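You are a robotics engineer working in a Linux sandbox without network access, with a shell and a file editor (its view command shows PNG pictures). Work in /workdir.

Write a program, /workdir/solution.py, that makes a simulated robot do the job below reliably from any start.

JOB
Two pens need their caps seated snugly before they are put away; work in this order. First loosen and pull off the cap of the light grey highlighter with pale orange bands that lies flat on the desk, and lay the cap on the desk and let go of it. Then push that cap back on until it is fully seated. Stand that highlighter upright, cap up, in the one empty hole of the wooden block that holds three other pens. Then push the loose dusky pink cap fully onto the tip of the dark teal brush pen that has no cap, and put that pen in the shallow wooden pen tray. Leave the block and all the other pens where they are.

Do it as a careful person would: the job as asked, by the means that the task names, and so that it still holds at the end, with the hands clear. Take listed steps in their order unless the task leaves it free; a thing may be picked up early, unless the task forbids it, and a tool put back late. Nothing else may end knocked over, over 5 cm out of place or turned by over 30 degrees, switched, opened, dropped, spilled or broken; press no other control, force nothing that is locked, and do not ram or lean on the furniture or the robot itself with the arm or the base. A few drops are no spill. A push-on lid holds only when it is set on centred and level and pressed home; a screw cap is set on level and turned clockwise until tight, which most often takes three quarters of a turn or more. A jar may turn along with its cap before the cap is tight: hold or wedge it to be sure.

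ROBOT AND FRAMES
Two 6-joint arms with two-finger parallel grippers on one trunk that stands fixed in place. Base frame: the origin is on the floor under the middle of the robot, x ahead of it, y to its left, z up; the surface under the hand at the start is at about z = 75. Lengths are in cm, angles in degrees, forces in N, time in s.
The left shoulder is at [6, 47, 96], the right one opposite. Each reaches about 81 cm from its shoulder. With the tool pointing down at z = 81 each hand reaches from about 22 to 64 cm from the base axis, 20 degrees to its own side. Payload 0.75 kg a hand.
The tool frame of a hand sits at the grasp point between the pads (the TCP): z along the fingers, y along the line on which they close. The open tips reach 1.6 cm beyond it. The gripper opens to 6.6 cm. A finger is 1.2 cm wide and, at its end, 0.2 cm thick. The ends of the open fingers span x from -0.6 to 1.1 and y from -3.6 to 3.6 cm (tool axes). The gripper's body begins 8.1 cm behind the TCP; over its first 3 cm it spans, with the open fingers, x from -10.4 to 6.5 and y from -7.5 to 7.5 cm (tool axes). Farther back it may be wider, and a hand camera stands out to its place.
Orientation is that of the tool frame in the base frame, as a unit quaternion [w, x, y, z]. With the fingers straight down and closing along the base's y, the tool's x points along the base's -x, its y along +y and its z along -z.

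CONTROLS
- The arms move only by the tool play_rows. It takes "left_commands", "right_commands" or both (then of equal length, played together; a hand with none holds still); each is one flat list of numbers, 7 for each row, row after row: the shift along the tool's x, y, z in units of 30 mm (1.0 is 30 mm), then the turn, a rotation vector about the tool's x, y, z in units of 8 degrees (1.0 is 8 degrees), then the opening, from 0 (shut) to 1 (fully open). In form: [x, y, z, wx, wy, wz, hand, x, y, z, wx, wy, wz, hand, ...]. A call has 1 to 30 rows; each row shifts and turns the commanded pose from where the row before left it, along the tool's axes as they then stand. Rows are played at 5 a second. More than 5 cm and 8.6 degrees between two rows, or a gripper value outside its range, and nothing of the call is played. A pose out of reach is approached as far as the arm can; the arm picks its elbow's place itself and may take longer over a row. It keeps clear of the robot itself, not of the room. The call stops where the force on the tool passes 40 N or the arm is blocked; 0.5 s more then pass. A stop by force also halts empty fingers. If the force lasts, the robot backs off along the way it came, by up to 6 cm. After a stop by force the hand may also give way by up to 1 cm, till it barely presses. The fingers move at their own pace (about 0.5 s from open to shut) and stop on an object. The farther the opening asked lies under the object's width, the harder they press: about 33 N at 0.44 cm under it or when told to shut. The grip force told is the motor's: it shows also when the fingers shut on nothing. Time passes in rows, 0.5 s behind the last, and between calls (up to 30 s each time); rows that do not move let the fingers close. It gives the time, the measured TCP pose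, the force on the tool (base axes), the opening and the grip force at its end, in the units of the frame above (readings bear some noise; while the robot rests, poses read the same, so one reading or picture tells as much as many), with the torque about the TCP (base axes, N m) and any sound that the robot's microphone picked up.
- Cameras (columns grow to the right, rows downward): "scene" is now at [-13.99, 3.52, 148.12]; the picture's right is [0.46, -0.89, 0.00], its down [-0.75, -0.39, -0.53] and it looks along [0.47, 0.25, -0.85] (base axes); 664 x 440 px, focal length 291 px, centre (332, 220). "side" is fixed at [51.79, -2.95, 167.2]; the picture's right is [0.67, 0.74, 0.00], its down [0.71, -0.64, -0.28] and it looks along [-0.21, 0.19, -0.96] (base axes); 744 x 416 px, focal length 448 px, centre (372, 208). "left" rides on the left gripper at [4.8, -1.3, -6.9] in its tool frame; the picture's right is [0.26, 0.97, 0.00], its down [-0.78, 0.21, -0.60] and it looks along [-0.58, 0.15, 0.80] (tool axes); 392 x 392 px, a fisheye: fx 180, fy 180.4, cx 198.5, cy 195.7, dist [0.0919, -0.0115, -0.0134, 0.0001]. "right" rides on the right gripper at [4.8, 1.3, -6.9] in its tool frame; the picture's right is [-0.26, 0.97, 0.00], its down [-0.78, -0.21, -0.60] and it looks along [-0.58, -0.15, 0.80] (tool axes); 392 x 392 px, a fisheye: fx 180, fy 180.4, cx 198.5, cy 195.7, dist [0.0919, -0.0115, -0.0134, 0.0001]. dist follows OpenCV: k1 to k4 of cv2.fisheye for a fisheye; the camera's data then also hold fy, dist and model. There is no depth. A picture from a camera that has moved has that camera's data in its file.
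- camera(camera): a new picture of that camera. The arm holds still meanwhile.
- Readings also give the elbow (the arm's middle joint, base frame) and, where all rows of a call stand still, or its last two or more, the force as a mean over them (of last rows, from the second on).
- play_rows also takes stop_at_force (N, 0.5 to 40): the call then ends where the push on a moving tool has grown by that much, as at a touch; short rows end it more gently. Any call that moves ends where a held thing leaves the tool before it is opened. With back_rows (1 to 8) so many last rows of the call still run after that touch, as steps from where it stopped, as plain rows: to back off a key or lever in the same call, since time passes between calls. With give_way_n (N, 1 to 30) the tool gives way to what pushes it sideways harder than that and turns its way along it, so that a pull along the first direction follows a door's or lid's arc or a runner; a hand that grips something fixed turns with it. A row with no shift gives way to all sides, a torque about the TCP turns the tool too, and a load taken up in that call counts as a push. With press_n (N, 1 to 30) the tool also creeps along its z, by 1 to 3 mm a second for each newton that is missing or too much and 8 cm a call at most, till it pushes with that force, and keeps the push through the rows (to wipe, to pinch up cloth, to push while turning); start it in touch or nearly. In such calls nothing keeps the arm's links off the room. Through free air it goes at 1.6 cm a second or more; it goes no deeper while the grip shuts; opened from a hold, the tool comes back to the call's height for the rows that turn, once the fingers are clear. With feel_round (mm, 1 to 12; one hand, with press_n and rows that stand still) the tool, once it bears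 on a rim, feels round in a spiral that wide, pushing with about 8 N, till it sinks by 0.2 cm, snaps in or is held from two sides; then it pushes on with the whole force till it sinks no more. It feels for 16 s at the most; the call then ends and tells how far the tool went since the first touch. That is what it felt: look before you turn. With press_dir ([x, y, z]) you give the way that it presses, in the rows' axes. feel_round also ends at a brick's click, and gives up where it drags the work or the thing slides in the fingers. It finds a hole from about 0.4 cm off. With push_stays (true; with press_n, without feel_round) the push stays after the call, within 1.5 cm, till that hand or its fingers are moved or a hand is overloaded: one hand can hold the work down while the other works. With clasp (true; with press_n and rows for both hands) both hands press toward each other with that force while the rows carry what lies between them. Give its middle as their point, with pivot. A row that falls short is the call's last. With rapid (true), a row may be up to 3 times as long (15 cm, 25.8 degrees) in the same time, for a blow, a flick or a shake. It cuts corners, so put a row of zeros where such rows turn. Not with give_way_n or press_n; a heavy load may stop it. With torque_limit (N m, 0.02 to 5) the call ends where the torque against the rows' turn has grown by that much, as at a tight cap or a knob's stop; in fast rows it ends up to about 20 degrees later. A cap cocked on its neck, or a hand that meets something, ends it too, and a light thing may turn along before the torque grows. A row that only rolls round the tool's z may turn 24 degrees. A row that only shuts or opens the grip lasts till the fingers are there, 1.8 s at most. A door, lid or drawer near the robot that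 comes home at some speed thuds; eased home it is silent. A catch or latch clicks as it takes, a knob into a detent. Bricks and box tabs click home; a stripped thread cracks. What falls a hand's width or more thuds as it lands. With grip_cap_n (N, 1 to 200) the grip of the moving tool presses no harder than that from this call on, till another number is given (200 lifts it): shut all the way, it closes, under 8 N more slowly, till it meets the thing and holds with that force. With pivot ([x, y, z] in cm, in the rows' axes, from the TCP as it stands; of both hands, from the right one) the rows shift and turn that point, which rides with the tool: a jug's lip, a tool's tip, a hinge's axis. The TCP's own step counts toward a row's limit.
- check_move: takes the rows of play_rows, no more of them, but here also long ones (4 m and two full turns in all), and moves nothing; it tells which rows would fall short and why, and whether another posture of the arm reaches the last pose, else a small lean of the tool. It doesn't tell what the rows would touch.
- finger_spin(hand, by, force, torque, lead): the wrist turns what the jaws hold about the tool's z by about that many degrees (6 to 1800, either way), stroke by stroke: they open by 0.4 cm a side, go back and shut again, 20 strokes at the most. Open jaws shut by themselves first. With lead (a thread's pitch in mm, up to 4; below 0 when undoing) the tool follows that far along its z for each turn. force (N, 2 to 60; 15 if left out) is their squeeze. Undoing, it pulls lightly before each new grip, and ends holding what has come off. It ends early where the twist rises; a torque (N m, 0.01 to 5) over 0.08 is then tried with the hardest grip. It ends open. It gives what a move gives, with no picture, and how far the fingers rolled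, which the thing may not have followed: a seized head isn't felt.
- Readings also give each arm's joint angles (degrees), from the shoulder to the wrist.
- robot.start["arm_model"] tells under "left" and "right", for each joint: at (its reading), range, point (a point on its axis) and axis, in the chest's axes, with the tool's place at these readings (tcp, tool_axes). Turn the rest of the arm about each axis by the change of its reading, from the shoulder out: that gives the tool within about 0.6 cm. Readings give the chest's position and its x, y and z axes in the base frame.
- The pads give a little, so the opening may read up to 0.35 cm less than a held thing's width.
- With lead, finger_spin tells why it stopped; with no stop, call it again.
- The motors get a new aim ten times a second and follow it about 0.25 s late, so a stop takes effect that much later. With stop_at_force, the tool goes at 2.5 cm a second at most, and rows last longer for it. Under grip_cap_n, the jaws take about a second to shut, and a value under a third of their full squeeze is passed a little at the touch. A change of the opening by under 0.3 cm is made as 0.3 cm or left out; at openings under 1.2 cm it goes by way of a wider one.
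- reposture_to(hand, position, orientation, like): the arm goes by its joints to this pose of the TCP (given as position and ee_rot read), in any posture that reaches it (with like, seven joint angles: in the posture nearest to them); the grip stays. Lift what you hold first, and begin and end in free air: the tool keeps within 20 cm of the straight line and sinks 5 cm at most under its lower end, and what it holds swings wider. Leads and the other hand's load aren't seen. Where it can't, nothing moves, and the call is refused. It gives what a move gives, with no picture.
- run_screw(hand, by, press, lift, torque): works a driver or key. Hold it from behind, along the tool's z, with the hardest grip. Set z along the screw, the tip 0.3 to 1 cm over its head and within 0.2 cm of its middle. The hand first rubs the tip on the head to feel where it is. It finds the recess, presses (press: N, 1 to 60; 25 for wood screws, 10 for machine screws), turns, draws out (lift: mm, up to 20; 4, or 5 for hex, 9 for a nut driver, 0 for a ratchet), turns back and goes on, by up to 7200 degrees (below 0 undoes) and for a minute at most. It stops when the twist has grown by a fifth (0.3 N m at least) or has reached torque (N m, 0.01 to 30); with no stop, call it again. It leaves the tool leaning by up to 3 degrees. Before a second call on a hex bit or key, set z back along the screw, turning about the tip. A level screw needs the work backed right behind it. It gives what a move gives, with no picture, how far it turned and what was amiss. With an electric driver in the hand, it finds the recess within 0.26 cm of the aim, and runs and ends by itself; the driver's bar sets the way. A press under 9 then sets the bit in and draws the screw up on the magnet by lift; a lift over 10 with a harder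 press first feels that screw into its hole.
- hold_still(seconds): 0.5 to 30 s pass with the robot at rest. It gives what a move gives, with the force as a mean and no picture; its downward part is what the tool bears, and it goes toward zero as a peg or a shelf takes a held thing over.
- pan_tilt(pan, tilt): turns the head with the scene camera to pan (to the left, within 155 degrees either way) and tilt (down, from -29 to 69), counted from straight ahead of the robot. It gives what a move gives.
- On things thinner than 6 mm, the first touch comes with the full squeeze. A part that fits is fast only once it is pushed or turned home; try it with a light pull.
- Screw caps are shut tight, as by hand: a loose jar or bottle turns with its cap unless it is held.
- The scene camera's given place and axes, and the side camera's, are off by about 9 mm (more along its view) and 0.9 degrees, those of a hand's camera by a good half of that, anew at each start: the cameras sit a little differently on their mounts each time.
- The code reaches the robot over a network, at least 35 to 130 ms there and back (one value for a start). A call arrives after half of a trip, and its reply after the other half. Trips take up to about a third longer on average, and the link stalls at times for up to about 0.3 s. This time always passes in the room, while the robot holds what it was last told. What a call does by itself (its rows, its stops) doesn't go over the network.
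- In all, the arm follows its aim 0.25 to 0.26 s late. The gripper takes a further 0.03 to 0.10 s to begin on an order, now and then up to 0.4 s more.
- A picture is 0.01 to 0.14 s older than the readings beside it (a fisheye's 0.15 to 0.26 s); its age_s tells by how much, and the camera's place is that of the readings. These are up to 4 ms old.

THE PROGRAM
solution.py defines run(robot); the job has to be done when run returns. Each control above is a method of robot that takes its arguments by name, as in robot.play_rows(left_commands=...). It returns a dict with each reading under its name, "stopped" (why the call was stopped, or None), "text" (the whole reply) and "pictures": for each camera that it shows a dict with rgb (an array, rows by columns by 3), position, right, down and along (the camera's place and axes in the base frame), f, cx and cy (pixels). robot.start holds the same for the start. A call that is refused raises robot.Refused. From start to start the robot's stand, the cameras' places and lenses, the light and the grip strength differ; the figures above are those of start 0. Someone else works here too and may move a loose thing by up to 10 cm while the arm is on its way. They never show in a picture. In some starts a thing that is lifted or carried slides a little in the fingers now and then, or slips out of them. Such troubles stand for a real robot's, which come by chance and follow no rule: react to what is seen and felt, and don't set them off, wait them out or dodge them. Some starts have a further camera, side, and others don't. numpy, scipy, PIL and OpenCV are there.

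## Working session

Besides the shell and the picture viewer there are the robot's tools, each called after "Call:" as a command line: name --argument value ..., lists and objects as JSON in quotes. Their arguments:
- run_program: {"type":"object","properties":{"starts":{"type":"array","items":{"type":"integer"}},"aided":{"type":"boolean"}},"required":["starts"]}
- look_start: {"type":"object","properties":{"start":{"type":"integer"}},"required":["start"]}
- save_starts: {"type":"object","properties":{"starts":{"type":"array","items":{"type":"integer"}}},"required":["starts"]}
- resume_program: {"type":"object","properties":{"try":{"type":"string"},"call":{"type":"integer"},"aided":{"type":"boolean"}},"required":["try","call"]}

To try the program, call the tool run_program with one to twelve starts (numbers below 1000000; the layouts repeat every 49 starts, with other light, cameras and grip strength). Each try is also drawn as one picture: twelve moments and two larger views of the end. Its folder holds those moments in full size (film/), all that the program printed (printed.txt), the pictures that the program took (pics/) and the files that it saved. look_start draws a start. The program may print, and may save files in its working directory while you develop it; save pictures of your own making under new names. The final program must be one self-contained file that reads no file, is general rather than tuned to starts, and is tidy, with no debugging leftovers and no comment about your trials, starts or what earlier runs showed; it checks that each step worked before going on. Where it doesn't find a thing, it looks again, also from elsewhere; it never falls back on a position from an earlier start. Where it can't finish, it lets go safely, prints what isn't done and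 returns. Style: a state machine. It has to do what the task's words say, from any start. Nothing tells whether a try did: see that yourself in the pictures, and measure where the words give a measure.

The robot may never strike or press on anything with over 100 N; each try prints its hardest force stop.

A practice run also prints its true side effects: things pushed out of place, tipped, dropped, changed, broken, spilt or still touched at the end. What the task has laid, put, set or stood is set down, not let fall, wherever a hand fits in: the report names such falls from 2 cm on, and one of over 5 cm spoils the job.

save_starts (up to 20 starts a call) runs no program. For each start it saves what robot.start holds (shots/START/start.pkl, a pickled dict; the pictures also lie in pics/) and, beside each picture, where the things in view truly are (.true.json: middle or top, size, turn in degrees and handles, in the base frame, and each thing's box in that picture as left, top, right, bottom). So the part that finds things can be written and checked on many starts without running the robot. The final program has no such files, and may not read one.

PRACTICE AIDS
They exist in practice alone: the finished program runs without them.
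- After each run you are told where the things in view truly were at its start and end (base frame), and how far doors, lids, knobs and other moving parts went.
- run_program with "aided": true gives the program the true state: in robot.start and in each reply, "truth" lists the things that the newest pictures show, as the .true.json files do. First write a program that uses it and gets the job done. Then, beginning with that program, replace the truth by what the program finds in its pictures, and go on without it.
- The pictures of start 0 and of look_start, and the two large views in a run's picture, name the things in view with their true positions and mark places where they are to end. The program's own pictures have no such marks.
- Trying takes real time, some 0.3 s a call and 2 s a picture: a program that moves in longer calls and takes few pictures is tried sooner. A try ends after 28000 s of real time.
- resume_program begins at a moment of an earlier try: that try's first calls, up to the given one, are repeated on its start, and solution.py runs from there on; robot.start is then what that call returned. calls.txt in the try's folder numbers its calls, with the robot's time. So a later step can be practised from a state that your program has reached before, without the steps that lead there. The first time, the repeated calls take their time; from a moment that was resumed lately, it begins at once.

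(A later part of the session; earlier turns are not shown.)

```bash
cd /workdir/dev; cat p_arm.py; cat p_work.py
```

```text
# ---------------------------------------------------------------- moving

DESK = 75.0
STICTION = rad([0.12, 0.95, 0.35, 0.12, 0.2, 0.12])
STIFFNESS = 100 * np.array([110, 200, 200, 55, 55, 55.0])  # N cm per radian
FINGER_BALLS = np.array([(0.35, 0.2, 1.1, 0.55), (0.2, 0.7, -0.5, 1.0), (0, 1.2, -2.2, 1.4), (0, 1.8, -4.6, 2.0)])
HAND_BALLS = np.array([(0, -5.5, -9.5, 2.3), (0, 0, -9.5, 2.3), (0, 5.5, -9.5, 2.3), (4.8, 0, -8.8, 2.8),
                       (-5.5, 0, -10, 1.6), (-9.0, 0, -9.5, 1.7), (0, 0, -14, 4.0)])
LEEWAY = np.array([4.5, 4.0, 5.0])  # to obstacles, to the other arm and to the desk
DETOURS = ((0, 0), (3, 0), (0, 5), (6, 0), (4, 8), (10, 0), (14, 0), (10, 10), (18, 0), (22, 0), (20, 16))  # up, aside
PARKING = np.array([30, 0, 100.0])
OWN_STAND = (Pose([-11, 0, 42], np.eye(3)), np.array([30, 70, 42.0]))


class Trouble(Exception):
    """A step did not work out."""


class Stopped(Trouble):
    """The robot has ended a move early."""


class Arm:
    """One arm: what it reads, what it was last told, and what it holds."""

    def __init__(self, start, side):
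        self.side, self.chain = side, Chain(start, side)
        self.outward = EY if side == "left" else -EY
        self.read(start)
        self.aim = self.q.copy()
        self.learnt = np.zeros((2, 6))
        self.opening = 1.0
        self.bias = HERE  # where the hand truly is, seen from where it is read
        self.mount = self.pose.inverse() * camera_pose(start["pictures"][side])
        self.load = None

    @property
    def hand(self):
        return self.pose * self.bias

    @property
    def pinches(self):
        """Whether the opening is that of fingers that have a pen or a cap across its middle."""
        return 0.8 < self.width < 1.7

    @property
    def emptied(self):
        """Whether the load has left the fingers."""
        return self.load is not None and self.width < 0.4

    def read(self, reply):
        side = self.side
        w, x, y, z = reply[side + "_ee_rot"]
        self.pose = Pose(reply[side + "_position"], Rotation.from_quat([x, y, z, w]).as_matrix())
        self.angles = reply[side + "_joint angles"]
        self.q = self.chain.solve(self.pose, rad(np.array(self.angles)[self.chain.used]))[0]
        self.width = reply[side + "_gripper_width"]

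    def balls(self, q, width=None, loaded=True):
        """Balls (x, y, z, radius) that cover the forearm, the hand and what it holds."""
        pose, points, _ = self.chain.links(q)
        fingers = FINGER_BALLS + [0, (self.width if width is None else width) / 2, 0, 0]
        own = np.vstack([fingers, fingers * [1, -1, 1, 1], HAND_BALLS])
        if self.load and loaded:
            own = np.vstack([own, self.load.balls(self.load.hold)])
        forearm = np.c_[np.linspace(points[4], points[2], 6), np.full(6, 4.0)]
        return np.vstack([np.c_[pose.point(own[:, :3]), own[:, 3]], forearm])

    def rows(self, aims):
        """Rows of play_rows that take the commanded pose through these joint angles."""
        rows, pose = [], self.chain.pose(self.aim)
        for q in aims:
            following = self.chain.pose(q)
            step = pose.inverse() * following
            rows.append([*(step.p / 3.0), *(np.degrees(rotation_vector(step.R)) / 8.0), self.opening])
            pose = following
        return rows

    def line(self, q, goal):
        """Joint angles along the straight way from q to a pose as read."""
        start, path = self.chain.pose(q), [q]
        far, turn = start.gap(goal)
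        count = int(max(far / 1.5, turn / 5.0, min(far / 0.3, 5))) + 1
        for k in range(1, count + 1):
            q, error = self.chain.solve(start.towards(goal, k / count), path[-1])
            if error > 0.1 or self.chain.margin(q) < -10:
                raise Trouble(f"the {self.side} arm cannot reach that far")
            path.append(q)
        return path

    def band(self, q):
        """How far the command must lie under and over each joint's angle before the joint gives."""
        points = self.chain.links(q)[1]
        load = norm((points[4] - points[1])[:2]) - 31.0
        band = np.array([-STICTION, STICTION]) + self.learnt
        band[:, 1] -= load * rad([0.055, 0.028])
        return band

    def rest(self, q, push=(0, 0, 0)):
        """The command under which the joints stay at q while the hand exerts a force."""
        return q + self.band(q).mean(axis=0) + np.asarray(push) @ self.chain.jacobian(q)[1][:3] / STIFFNESS

    def aims_along(self, path):
        """Commands that first take up each joint's friction and then lead it by that, so that it follows the path."""
        aims, rates = [], self.rates(path)
        for q, rate in zip([path[0]] + path, [rates[0]] * 2 + list(rates)):
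            low, high = self.band(q)
            aims.append(q + low + (high - low) * np.clip(0.5 + rate / rad(0.08), 0, 1))
        return aims

    @staticmethod
    def rates(path):
        return np.diff(path, axis=0) * min(len(path) - 1, 6)

    def learn(self, path):
        """Adjusts the friction band by how far the joints fell short of a path's end."""
        short = np.clip(path[-1] - self.q, -rad(0.8), rad(0.8))
        for joint, (last, whole) in enumerate(zip(self.rates(path)[-1], path[-1] - path[0])):
            if joint not in (1, 2):
                self.learnt[:, joint] += 0.35 * short[joint]
            elif abs(last) > rad(0.04):
                stuck = abs(whole) > rad(0.1) and abs(self.q[joint] - path[0][joint]) < 0.35 * abs(whole)
                self.learnt[int(last > 0), joint] += 0.6 * short[joint] + stuck * np.sign(last) * rad(0.12)
        middle, half = self.learnt.mean(axis=0), (self.learnt[1] - self.learnt[0]) / 2
        self.learnt = middle + np.outer([-1, 1], np.clip(half, -0.5 * STICTION, STICTION))


def ball_gap(some, others):
    return float((np.linalg.norm(some[:, None, :3] - others[:, :3], axis=2) - some[:, 3:] - others[:, 3]).min())


def box_gap(balls, pose, half):
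    out = np.abs(pose.local(balls[:, :3])) - half
    return float((np.linalg.norm(np.maximum(out, 0), axis=1) + np.minimum(out.max(1), 0) - balls[:, 3]).min())


def height(balls):
    return float((balls[:, 2] - balls[:, 3]).min()) - DESK


class Rig:
    """Moves the arms by their readings, making up for friction and give in the joints."""

    def __init__(self, robot, boxes):
        self.robot, self.boxes = robot, boxes
        self.left, self.right = self.arms = [Arm(robot.start, side) for side in SIDES]
        self.sounds = ""
        self.berth = 1.5  # cm kept from the robot's own stand

    def other(self, arm):
        return self.right if arm is self.left else self.left

    def read(self, reply):
        for arm in self.arms:
            arm.read(reply)
        self.sounds += "".join(line for line in reply["text"].splitlines() if line.startswith("heard"))
        return reply

    def room(self, balls, but=None):
        gaps = [box_gap(balls, *box) for name, box in self.boxes.items() if name != but]
        return min(box_gap(balls, *OWN_STAND) - self.berth, *gaps)

    def play(self, aims):
        """Plays lists of commanded joint angles, {arm: aims}."""
        count = max(len(path) for path in aims.values())
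        aims = {arm: [arm.aim] + list(path) + [path[-1]] * (count - len(path)) for arm, path in aims.items()}
        fine = {arm: [] for arm in aims}
        for k in range(count):
            gaps = [arm.chain.pose(path[k]).gap(arm.chain.pose(path[k + 1])) for arm, path in aims.items()]
            parts = int(max(max(far / 3.0, turn / 7.0) for far, turn in gaps)) + 1
            for arm, path in aims.items():
                fine[arm] += list(arm.chain.allowed(np.linspace(path[k], path[k + 1], parts + 1)[1:]))
        for first in range(0, len(next(iter(fine.values()))), 30):
            commands = {arm.side + "_commands": np.ravel(arm.rows(path[first:first + 30])).tolist()
                        for arm, path in fine.items()}
            reply = self.read(self.robot.play_rows(**commands))
            for arm, path in fine.items():
                arm.aim = path[first:first + 30][-1]
            self.check(reply)

    def check(self, reply):
        """Raises Trouble where a move has lost its load or ended early."""
        ended = reply["stopped"] or "out of reach" in reply["text"] and "it led out of reach"
        if ended:
            self.berth += 0.6 * ("robot's body" in reply["text"])
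            for arm in self.arms:
                self.stay(arm)
        for arm in self.arms:
            if arm.emptied:
                raise Trouble(f"the {arm.load.name} slipped out of the fingers")
        if ended:
            raise Stopped(f"a move ended early: {ended}")

    def stay(self, arm):
        """Commands an arm to be where it is, so that later rows start from a known pose."""
        arm.aim = arm.rest(arm.q)
        pose = arm.chain.pose(arm.aim)
        with suppress(self.robot.Refused):
            self.read(self.robot.reposture_to(hand=arm.side, position=pose.p.tolist(), like=list(arm.angles),
                                              orientation=np.roll(Rotation.from_matrix(pose.R).as_quat(), 1).tolist()))

    def follow(self, paths, free=True):
        """Follows paths of joint angles, {arm: path}, and ends with the joints unloaded."""
        aims = {}
        for arm, path in paths.items():
            lead = arm.aims_along(path)
            aims[arm] = lead + [lead[-1], lead[-1], arm.rest(path[-1])]
        self.play(aims)
        if free:
            for arm, path in paths.items():
                arm.learn(path)

    def move(self, goals, within=0.3, tries=1, free=True):
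        """Moves hands straight to poses, {arm: pose}, and corrects until they are read within so many cm."""
        for _ in range(tries):
            self.follow({arm: arm.line(arm.q, goal * arm.bias.inverse()) for arm, goal in goals.items()}, free)
            goals = {arm: goal for arm, goal in goals.items()
                     if norm(arm.hand.point(PINCH) - goal.point(PINCH)) > within}
            if not goals:
                break

    def travel(self, arm, goal, onward=None):
        """Takes a hand to a distant pose, on the lowest clear way. The other one also makes room for a pose onward."""
        end, later, other = arm.chain.posture(goal), arm.chain.posture(onward or goal), self.other(arm)
        if end is None or later is None:
            raise Trouble(f"the {arm.side} arm cannot reach that far")
        space = np.vstack([arm.balls(end), arm.balls(later)])
        if ball_gap(space, other.balls(other.q)) < (4.5 if onward else 1.5):
            self.step_aside(other, space)
        others = other.balls(other.q)

        def shortfall(path):
            """By how much a path comes too near anything. Close to its ends it may be as near as they are."""
            balls = [arm.balls(q) for q in path]
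            leeway = np.array([(self.room(now), ball_gap(now, others), height(now)) for now in balls])
            gone = np.array([[norm(now[0] - end[0]) for end in (balls[0], balls[-1])] for now in balls])
            needed = np.minimum(leeway[0] + 0.2 * gone[:, :1], leeway[-1] + 0.2 * gone[:, 1:])
            return float((np.minimum(needed, LEEWAY) - leeway).max())

        least, best = np.inf, None
        for lift, aside in DETOURS:
            by = lift * UP + aside * arm.outward
            try:
                out, back = arm.line(arm.q, arm.pose.shifted(by)), arm.line(end, goal.shifted(by))
            except Trouble:
                continue
            count = int(np.abs(back[-1] - out[-1]).max() / rad(6)) + 2
            path = out[:-1] + list(np.linspace(out[-1], back[-1], count)) + back[-2::-1]
            least, best = min((least, best), (shortfall(path), path), key=lambda way: way[0])
            if least < 0.4:
                break
        if least > 2.5:
            raise Trouble(f"the {arm.side} arm has no clear way")
        arm.bias = HERE
        self.follow({arm: best})

    def step_aside(self, arm, balls):
        """Takes a hand out of the space that some balls fill."""
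        for aside, back, lift in sorted(product((4, 8, 14, 22), (0, 8), (0, 5, 14)), key=norm):
            goal = arm.pose.shifted(aside * arm.outward - back * EX + lift * UP)
            q = arm.chain.posture(goal)
            if arm.chain.margin(q) > 0 and ball_gap(arm.balls(q), balls) > 5 and self.room(arm.balls(q)) > 3:
                return self.travel(arm, goal)
        return self.park(arm)

    def withdraw(self, arm):
        """Draws an empty hand back from whatever may be between its fingers."""
        if height(arm.balls(arm.q)) < 12:
            self.grip(arm, max(6.6 * arm.opening, 2.8))
            with suppress(Trouble):
                self.move({arm: arm.hand.shifted(-5 * arm.hand.R[:, 2])}, free=False)

    def park(self, arm):
        goal = Pose(PARKING + 42 * arm.outward, grasp_frame(-EX, -UP, 0))
        if norm(arm.pose.p - goal.p) > 3:
            self.travel(arm, goal)

    def grip(self, arm, width):
        opening = float(np.clip(width / 6.6, 0, 1))
        if opening != arm.opening:
            arm.opening = opening
            self.play({arm: [arm.aim] * 4})

    def touch_down(self, arm, goal, deepest):
        """Lowers a hand through a pose till it rests on something. Tells whether it met anything."""
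        for below in np.arange(goal.p[2] - arm.hand.p[2] + 0.8, deepest, 0.45):
            aim, before = goal.shifted(-below * UP), arm.hand.p[2]
            self.move({arm: aim}, free=False)
            if arm.hand.p[2] - aim.p[2] > 0.35 and before - arm.hand.p[2] < 0.18 and below > -1.8:
                self.play({arm: [arm.rest(arm.q)]})
                return True
        return False

    def squeeze(self, pushes, forces, enough):
        """Both hands stay in place and exert a growing force, {arm: direction}, one step more than is enough."""
        stay, self.sounds = {arm: arm.q.copy() for arm in pushes}, ""
        with suppress(Stopped):
            for force in forces:
                reached = enough()
                self.play({arm: [arm.rest(stay[arm], force * way)] * 2 for arm, way in pushes.items()})
                if reached:
                    break
        return enough()


# ---------------------------------------------------------------- looking with the hands

HAND_SLACK, HOLD_SLACK = (0.8, 0.8, 0.8, 3, 3, 3), (0.4, 0.08, 0.15, 0, 3, 1.2)
FAR, NEAR, IN_HAND = (1.8, 1.8, 1.2, 0, 4, 5), (0.7, 0.6, 0.6, 0, 3, 3), (0.9, 0.08, 0.2, 0, 5, 1.2)
SURE = 0.6  # the share of its outline that a thing has to show before it is picked up


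class Look:
    """Pictures from hand cameras, and the hands and their loads as bodies that the pictures place."""

    def __init__(self, rig, *arms):
        self.hands = {arm: Body(arm.hand, HAND_SLACK) for arm in arms}
        self.views, self.loads, self.sights = {}, {}, []
        for arm in arms:
            picture = rig.robot.camera(camera=arm.side)["pictures"][arm.side]
            self.views[arm] = View(picture, Body(arm.mount, parent=self.hands[arm]))
            for sign in (1, -1):
                self.views[arm].hide(arm.hand.point((FINGER_HULL + EY * arm.width / 2) * [1, sign, 1]))
            if arm.load:
                self.loads[arm] = self.held(arm.load, self.hands[arm])

    @staticmethod
    def held(thing, hand):
        """A held thing as a body. It may slide in the fingers, but tends to keep the angle at which it was taken."""
        grip = Body(slid(thing.first_hold, thing.first_hold.local(PINCH)[0]), HOLD_SLACK, hand)
        pinched = thing.hold.local(PINCH)[0]
        grip.pose = slid(thing.hold, pinched)
        return Body(slid(HERE, -pinched), parent=grip)

    def add(self, arm, shape, body, seen):
        """Fits all bodies anew, with a shape that shows in one hand's picture as if it were at a pose."""
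        sight = Sight(self.views[arm], shape, body)
        sight.measure(seen, 2.5)
        self.sights.append(sight)
        fit(self.sights)

    def see(self, arm, shape, body, slack, least=0.0, name=None):
        """Looks for a shape about its body, and adds it if it shows so well. One with a name has to."""
        score, seen = self.views[arm].climb(shape, body.place(), slack)
        if score >= least:
            self.add(arm, shape, body, seen)
        elif name:
            raise Trouble(f"the {name} does not show where it should be")
        return score >= least

    def see_holder(self, arm, holder, body, slack, least=0.3):
        holder.known = False
        holder.known = self.see(arm, holder.shape, body, slack, least, holder.name)

    def see_load(self, arm, shape=None):
        return self.see(arm, shape or arm.load.shape, self.loads[arm], IN_HAND, 0.25, arm.load.name)

    def keep(self):
        """Takes over what the pictures have shown of the hands and their holds."""
        for arm, hand in self.hands.items():
            arm.bias = arm.pose.inverse() * hand.pose
            if arm.load:
                arm.load.hold = upright(hand.pose.inverse() * self.loads[arm].place(), -UP)


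def calibrate(arm, sightings):
    """Finds how a hand's camera sits on its mount from the fingertips in its pictures: (picture, opening)."""
    slack = (0.5, 0.5, 0.5, 0.3, 0.3, 0.3)
    tool = Body(HERE, slack)
    sights = [Sight(View(picture, Body(arm.mount)), fingertips(width), tool) for picture, width in sightings]
    for sight in sights:
        sight.measure(sight.view.climb(sight.shape, HERE, slack)[1], 2.5)
    fit(sights)
    arm.mount = tool.pose.inverse() * arm.mount


# ---------------------------------------------------------------- picking up and laying down

def hold_for(place, facing, lean):
    """The pose of a rod in a hand that pinches it at a place along it."""
    axes = grasp_frame(facing * EX, -UP, lean)
    return Pose(place * EX - axes @ PINCH, axes).inverse()


def centred(hold, depth=None):
    """A hold as the shut fingers leave it: midway between them, and maybe at a depth beyond PINCH."""
    pinched = hold.local(PINCH)[0]
    axis = unit(hold.R[:, 0] * [1, 0, 1])
    middle = hold.point(pinched * EX) * [1, 0, 1]
    pose = upright(Pose(middle, np.column_stack([axis, EY, np.cross(axis, EY)])), -UP)
    return slid(pose if depth is None else Pose(PINCH - depth * pose.R[:, 2], pose.R), -pinched)


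Pick = namedtuple("Pick", "ease arm hold roll")


class Hands:
    """Picks things up from the desk and lays them down."""

    def __init__(self, rig, desk):
        self.rig, self.desk = rig, desk
        self.chance, self.failures = np.random.default_rng(0), 0

    def whim(self):
        """A little chance in the choice among good ways, so that a step that has failed is tried another way."""
        return 3.0 * min(self.failures, 2) * self.chance.uniform()

    def ease(self, arm, goal, width=None):
        """How well an arm can take a pose: the degrees left to its limits, less where it comes near something."""
        q = arm.chain.posture(goal)
        if q is None:
            return -90.0
        room = self.rig.room(arm.balls(q, width, loaded=False), but="tray")
        return min(arm.chain.margin(q), 20.0) - 15 * max(0.0, 1.2 - room)

    def plan_pick(self, arm, pose, grasp):
        """The easiest way to pinch a rod that lies at a pose."""
        best = Pick(-np.inf, arm, None, 0)
        for (rank, place), lean, roll in product(enumerate(grasp.places), grasp.leans, grasp.rolls):
            cost = 2.0 * rank + 0.25 * (28 - lean) + 0.35 * abs(roll) + self.whim()
            if 20 - cost > best.ease:
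                hold, rod = hold_for(place, grasp.facing, lean), rolled(upright(pose, UP), roll)
                ease = min(self.ease(arm, rod.shifted(above * rod.R[:, 2]) * (arm.bias * hold).inverse(), width)
                           for above, width in ((0, 2.4), (8, 5.5)))
                worth = min(ease, 8) + 0.2 * ease + 8 - cost
                if ease > 4 and worth > best.ease:
                    best = Pick(worth, arm, hold, roll)
        return best

    @staticmethod
    def match(view, thing):
        """The best match of a thing about its pose, either way round: score, capped, pose as thought, pose as seen."""
        matches = []
        for capped, turned in product(thing.forms if thing.in_doubt else [thing.capped], (False, True)):
            shape, mark = thing.forms[capped]
            thought = thing.pose.turned(rotation(UP * np.pi * turned), thing.middle)
            score, seen = view.climb(shape, thought, FAR)
            matches.append(((score + view.rate(mark, seen)) / 2 - 0.03 * turned, capped, thought, seen))
        return best_of(matches)

    def recognise(self, arm, thing):
        """From above a thing: checks that it is the right one, and finds how it lies."""
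        look = Look(self.rig, arm)
        view = look.views[arm]
        score, capped, thought, seen = self.match(view, thing)
        if score < SURE:
            thing.in_doubt = True
            score, capped, thought, seen = self.match(view, thing)
        if score < SURE:
            thing.wrong_places.append(thing.middle)
            if self.desk.find(thing, view, thing.middle):
                score, capped, thought, seen = self.match(view, thing)
        if score < SURE:
            raise Trouble(f"the {thing.name} does not lie where it was seen")
        thing.capped, thing.in_doubt, thing.wrong_places = capped, False, []
        body = Body(thought, (1.0, 1.0, 0.03, 0, 0.5, 4))
        look.add(arm, thing.shape, body, seen)
        look.keep()
        thing.pose = body.pose
        thing.last_place = thing.middle

    def over(self, thing, pick, above):
        rod = rolled(upright(thing.pose, UP), pick.roll)
        return rod.shifted(above * rod.R[:, 2]) * pick.hold.inverse()

    def hover(self, thing, pick):
        """Goes over a thing and looks. Tells whether it is as it was thought to be."""
        arm, goal, capped = pick.arm, self.over(thing, pick, 8), thing.capped
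        self.rig.grip(arm, 5.5)
        self.rig.travel(arm, goal, self.over(thing, pick, 0))
        self.recognise(arm, thing)
        far, turn = goal.gap(self.over(thing, pick, 8))
        in_reach = arm.chain.margin(arm.chain.posture(self.over(thing, pick, 0) * arm.bias.inverse())) > 3.5
        return far < 3 and turn < 12 and in_reach and capped == thing.capped

    def pinch(self, thing, pick):
        """Comes down on a thing by sight, shuts the fingers with their tips on the desk and lifts it."""
        rig, arm = self.rig, pick.arm
        for above, width in ((3.5, 4.5), (1.3, 2.8)):
            rig.grip(arm, width)
            rig.move({arm: self.over(thing, pick, above)}, 0.25, 2)
            look, body = Look(rig, arm), Body(thing.pose, (0.3, 0.3, 0.03, 0, 0.5, 2))
            look.see(arm, thing.shape, body, NEAR, 0.45, thing.name)
            look.keep()
            thing.pose = body.pose
        rig.move({arm: self.over(thing, pick, 1.0)}, 0.15, 2)
        rig.move({arm: self.over(thing, pick, -0.1)}, free=False)
        rig.play({arm: [arm.rest(arm.q, -8 * UP)] * 2})
        rig.grip(arm, 0)
        thing.hold = thing.first_hold = centred(arm.hand.inverse() * thing.pose, 0.1)
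        thing.pose = None
        if not arm.pinches:
            raise Trouble(f"the fingers missed the {thing.name}")
        arm.load = thing
        rig.move({arm: arm.hand.shifted(4.5 * UP)}, free=False)
        look = Look(rig, arm)
        look.see_load(arm)
        look.keep()

    def any_pick(self, thing):
        """The easiest way for any empty hand to pinch a thing anywhere along its stout part, only to carry it."""
        stout = [piece for piece in thing.shape.pieces if min(piece[2:4]) > 0.45]
        back, front = stout[0][0], stout[-1][1]
        places = (back + front) / 2 + np.array([0, -0.25, 0.25, -0.5, 0.5]) * (front - back - 2)
        pick = best_of(self.plan_pick(arm, thing.pose, Grasp(places, facing, rolls=(0, 10, -10, 18, -18)))
                       for arm in self.rig.arms if not arm.load for facing in (1, -1))
        if pick[0] == -np.inf:
            thing.wrong_places.append(thing.middle)
            raise Trouble(f"the {thing.name} is out of reach")
        return pick

    def bring_in_reach(self, arm, thing, grasp):
        """Where an arm cannot pinch a thing as it lies, any hand lays it elsewhere."""
        if thing.pose is None:
            raise Trouble(f"the {thing.name} has yet to be found")
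        for _ in range(4):
            if self.plan_pick(arm, thing.pose, grasp).hold:
                return
            pick = self.any_pick(thing)
            if self.hover(thing, pick):
                self.pinch(thing, pick)
                self.lay(pick.arm, (arm, grasp))
        raise Trouble(f"the {thing.name} cannot be brought in reach")

    def take(self, arm, thing, grasp=None):
        grasp = grasp or thing.grasp
        for _ in range(4):
            if arm.load is not thing:
                self.bring_in_reach(arm, thing, grasp)
                pick = self.plan_pick(arm, thing.pose, grasp)
                if self.hover(thing, pick):
                    self.pinch(thing, pick)
        if arm.load is not thing:
            raise Trouble(f"the {thing.name} is not as it was seen")

    @staticmethod
    def lose(arm):
        """Notes that an arm's load has left the fingers."""
        thing, arm.load = arm.load, None
        thing.last_place, thing.in_doubt = (arm.hand * thing.hold).point(thing.shape.centre), True

    def free_place(self, arm, then):
        """A pose on the open desk for an arm's load, from which (arm, grasp) can take it again."""
        thing, other = arm.load, self.rig.other(arm)
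        clearance, others, now = self.desk.clearance(), other.balls(other.q), (arm.hand * thing.hold).p
        options = []
        for x, y, turn in product(range(26, 50, 3), range(-30, 50, 3), range(0, 360, 30)):
            pose = slid(level((x, y, DESK + thing.shape.radius), turn), -thing.shape.centre[0])
            room = clearance(thing.balls(pose)).min()
            if room > 3:
                options.append((2 * min(room, 7) - 0.15 * norm(pose.p - now) + self.whim(), pose))
        best = (-np.inf, None)
        for worth, pose in sorted(options, key=lambda option: -option[0]):
            if worth + 20 < best[0] + 4:
                break
            goal = pose * thing.hold.inverse()
            ease = self.ease(arm, goal)
            if ease < 2 or worth + ease < best[0]:
                continue
            crowded = ball_gap(arm.balls(arm.chain.posture(goal)), others) < 3
            worth += min(ease, self.plan_pick(then[0], pose, then[1]).ease) - 4 * crowded
            best = best_of([best, (worth, pose)])
        if best[1] is None:
            raise Trouble(f"there is no place for the {thing.name}")
        return best[1]

    def lay(self, arm, then=None):
        """Lays an arm's load on the open desk."""
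        thing = arm.load
        pose = self.free_place(arm, then or (arm, Grasp((thing.hold.local(PINCH)[0],), np.sign(thing.hold.R[0, 0]))))
        self.rig.travel(arm, pose.shifted(3.5 * UP) * thing.hold.inverse(), pose * thing.hold.inverse())
        self.set_down(arm, pose)
        self.recognise(arm, thing)

    def lay_here(self, arm):
        """Lays an arm's load on whatever is under it."""
        thing = arm.load
        now = arm.hand * thing.hold
        pose = level(np.r_[now.p[:2], DESK + thing.shape.radius], np.degrees(np.arctan2(now.R[1, 0], now.R[0, 0])))
        self.rig.move({arm: Pose(now.p, pose.R) * thing.hold.inverse()}, free=False)
        self.set_down(arm, pose)

    def set_down(self, arm, pose):
        self.lower(arm, pose)
        self.release(arm, pose)

    def lower(self, arm, pose):
        """Lowers an arm's load till it rests near a pose. Tells how far above that pose it is both seen and read."""
        goal = pose * arm.load.hold.inverse()
        if not self.rig.touch_down(arm, goal, 3.5):
            raise Trouble(f"nothing bears the {arm.load.name}")
        return min(arm.hand.point(PINCH)[2], arm.pose.point(PINCH)[2]) - goal.point(PINCH)[2]

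    def release(self, arm, pose):
        """Lets go of a load that rests near a pose, and rises."""
        thing = arm.load
        lying = arm.hand * thing.hold
        arm.bias = arm.pose.inverse() * arm.hand.shifted(UP * (pose.p[2] - lying.point(thing.shape.centre)[2]))
        thing.pose, arm.load = Pose(np.r_[lying.p[:2], pose.p[2]], pose.R), None
        self.rig.grip(arm, arm.width + 1.2)
        self.rig.move({arm: arm.hand.shifted(3 * UP)}, free=False)
        self.rig.grip(arm, 5.5)
        self.rig.move({arm: arm.hand.shifted(3 * UP)})
```

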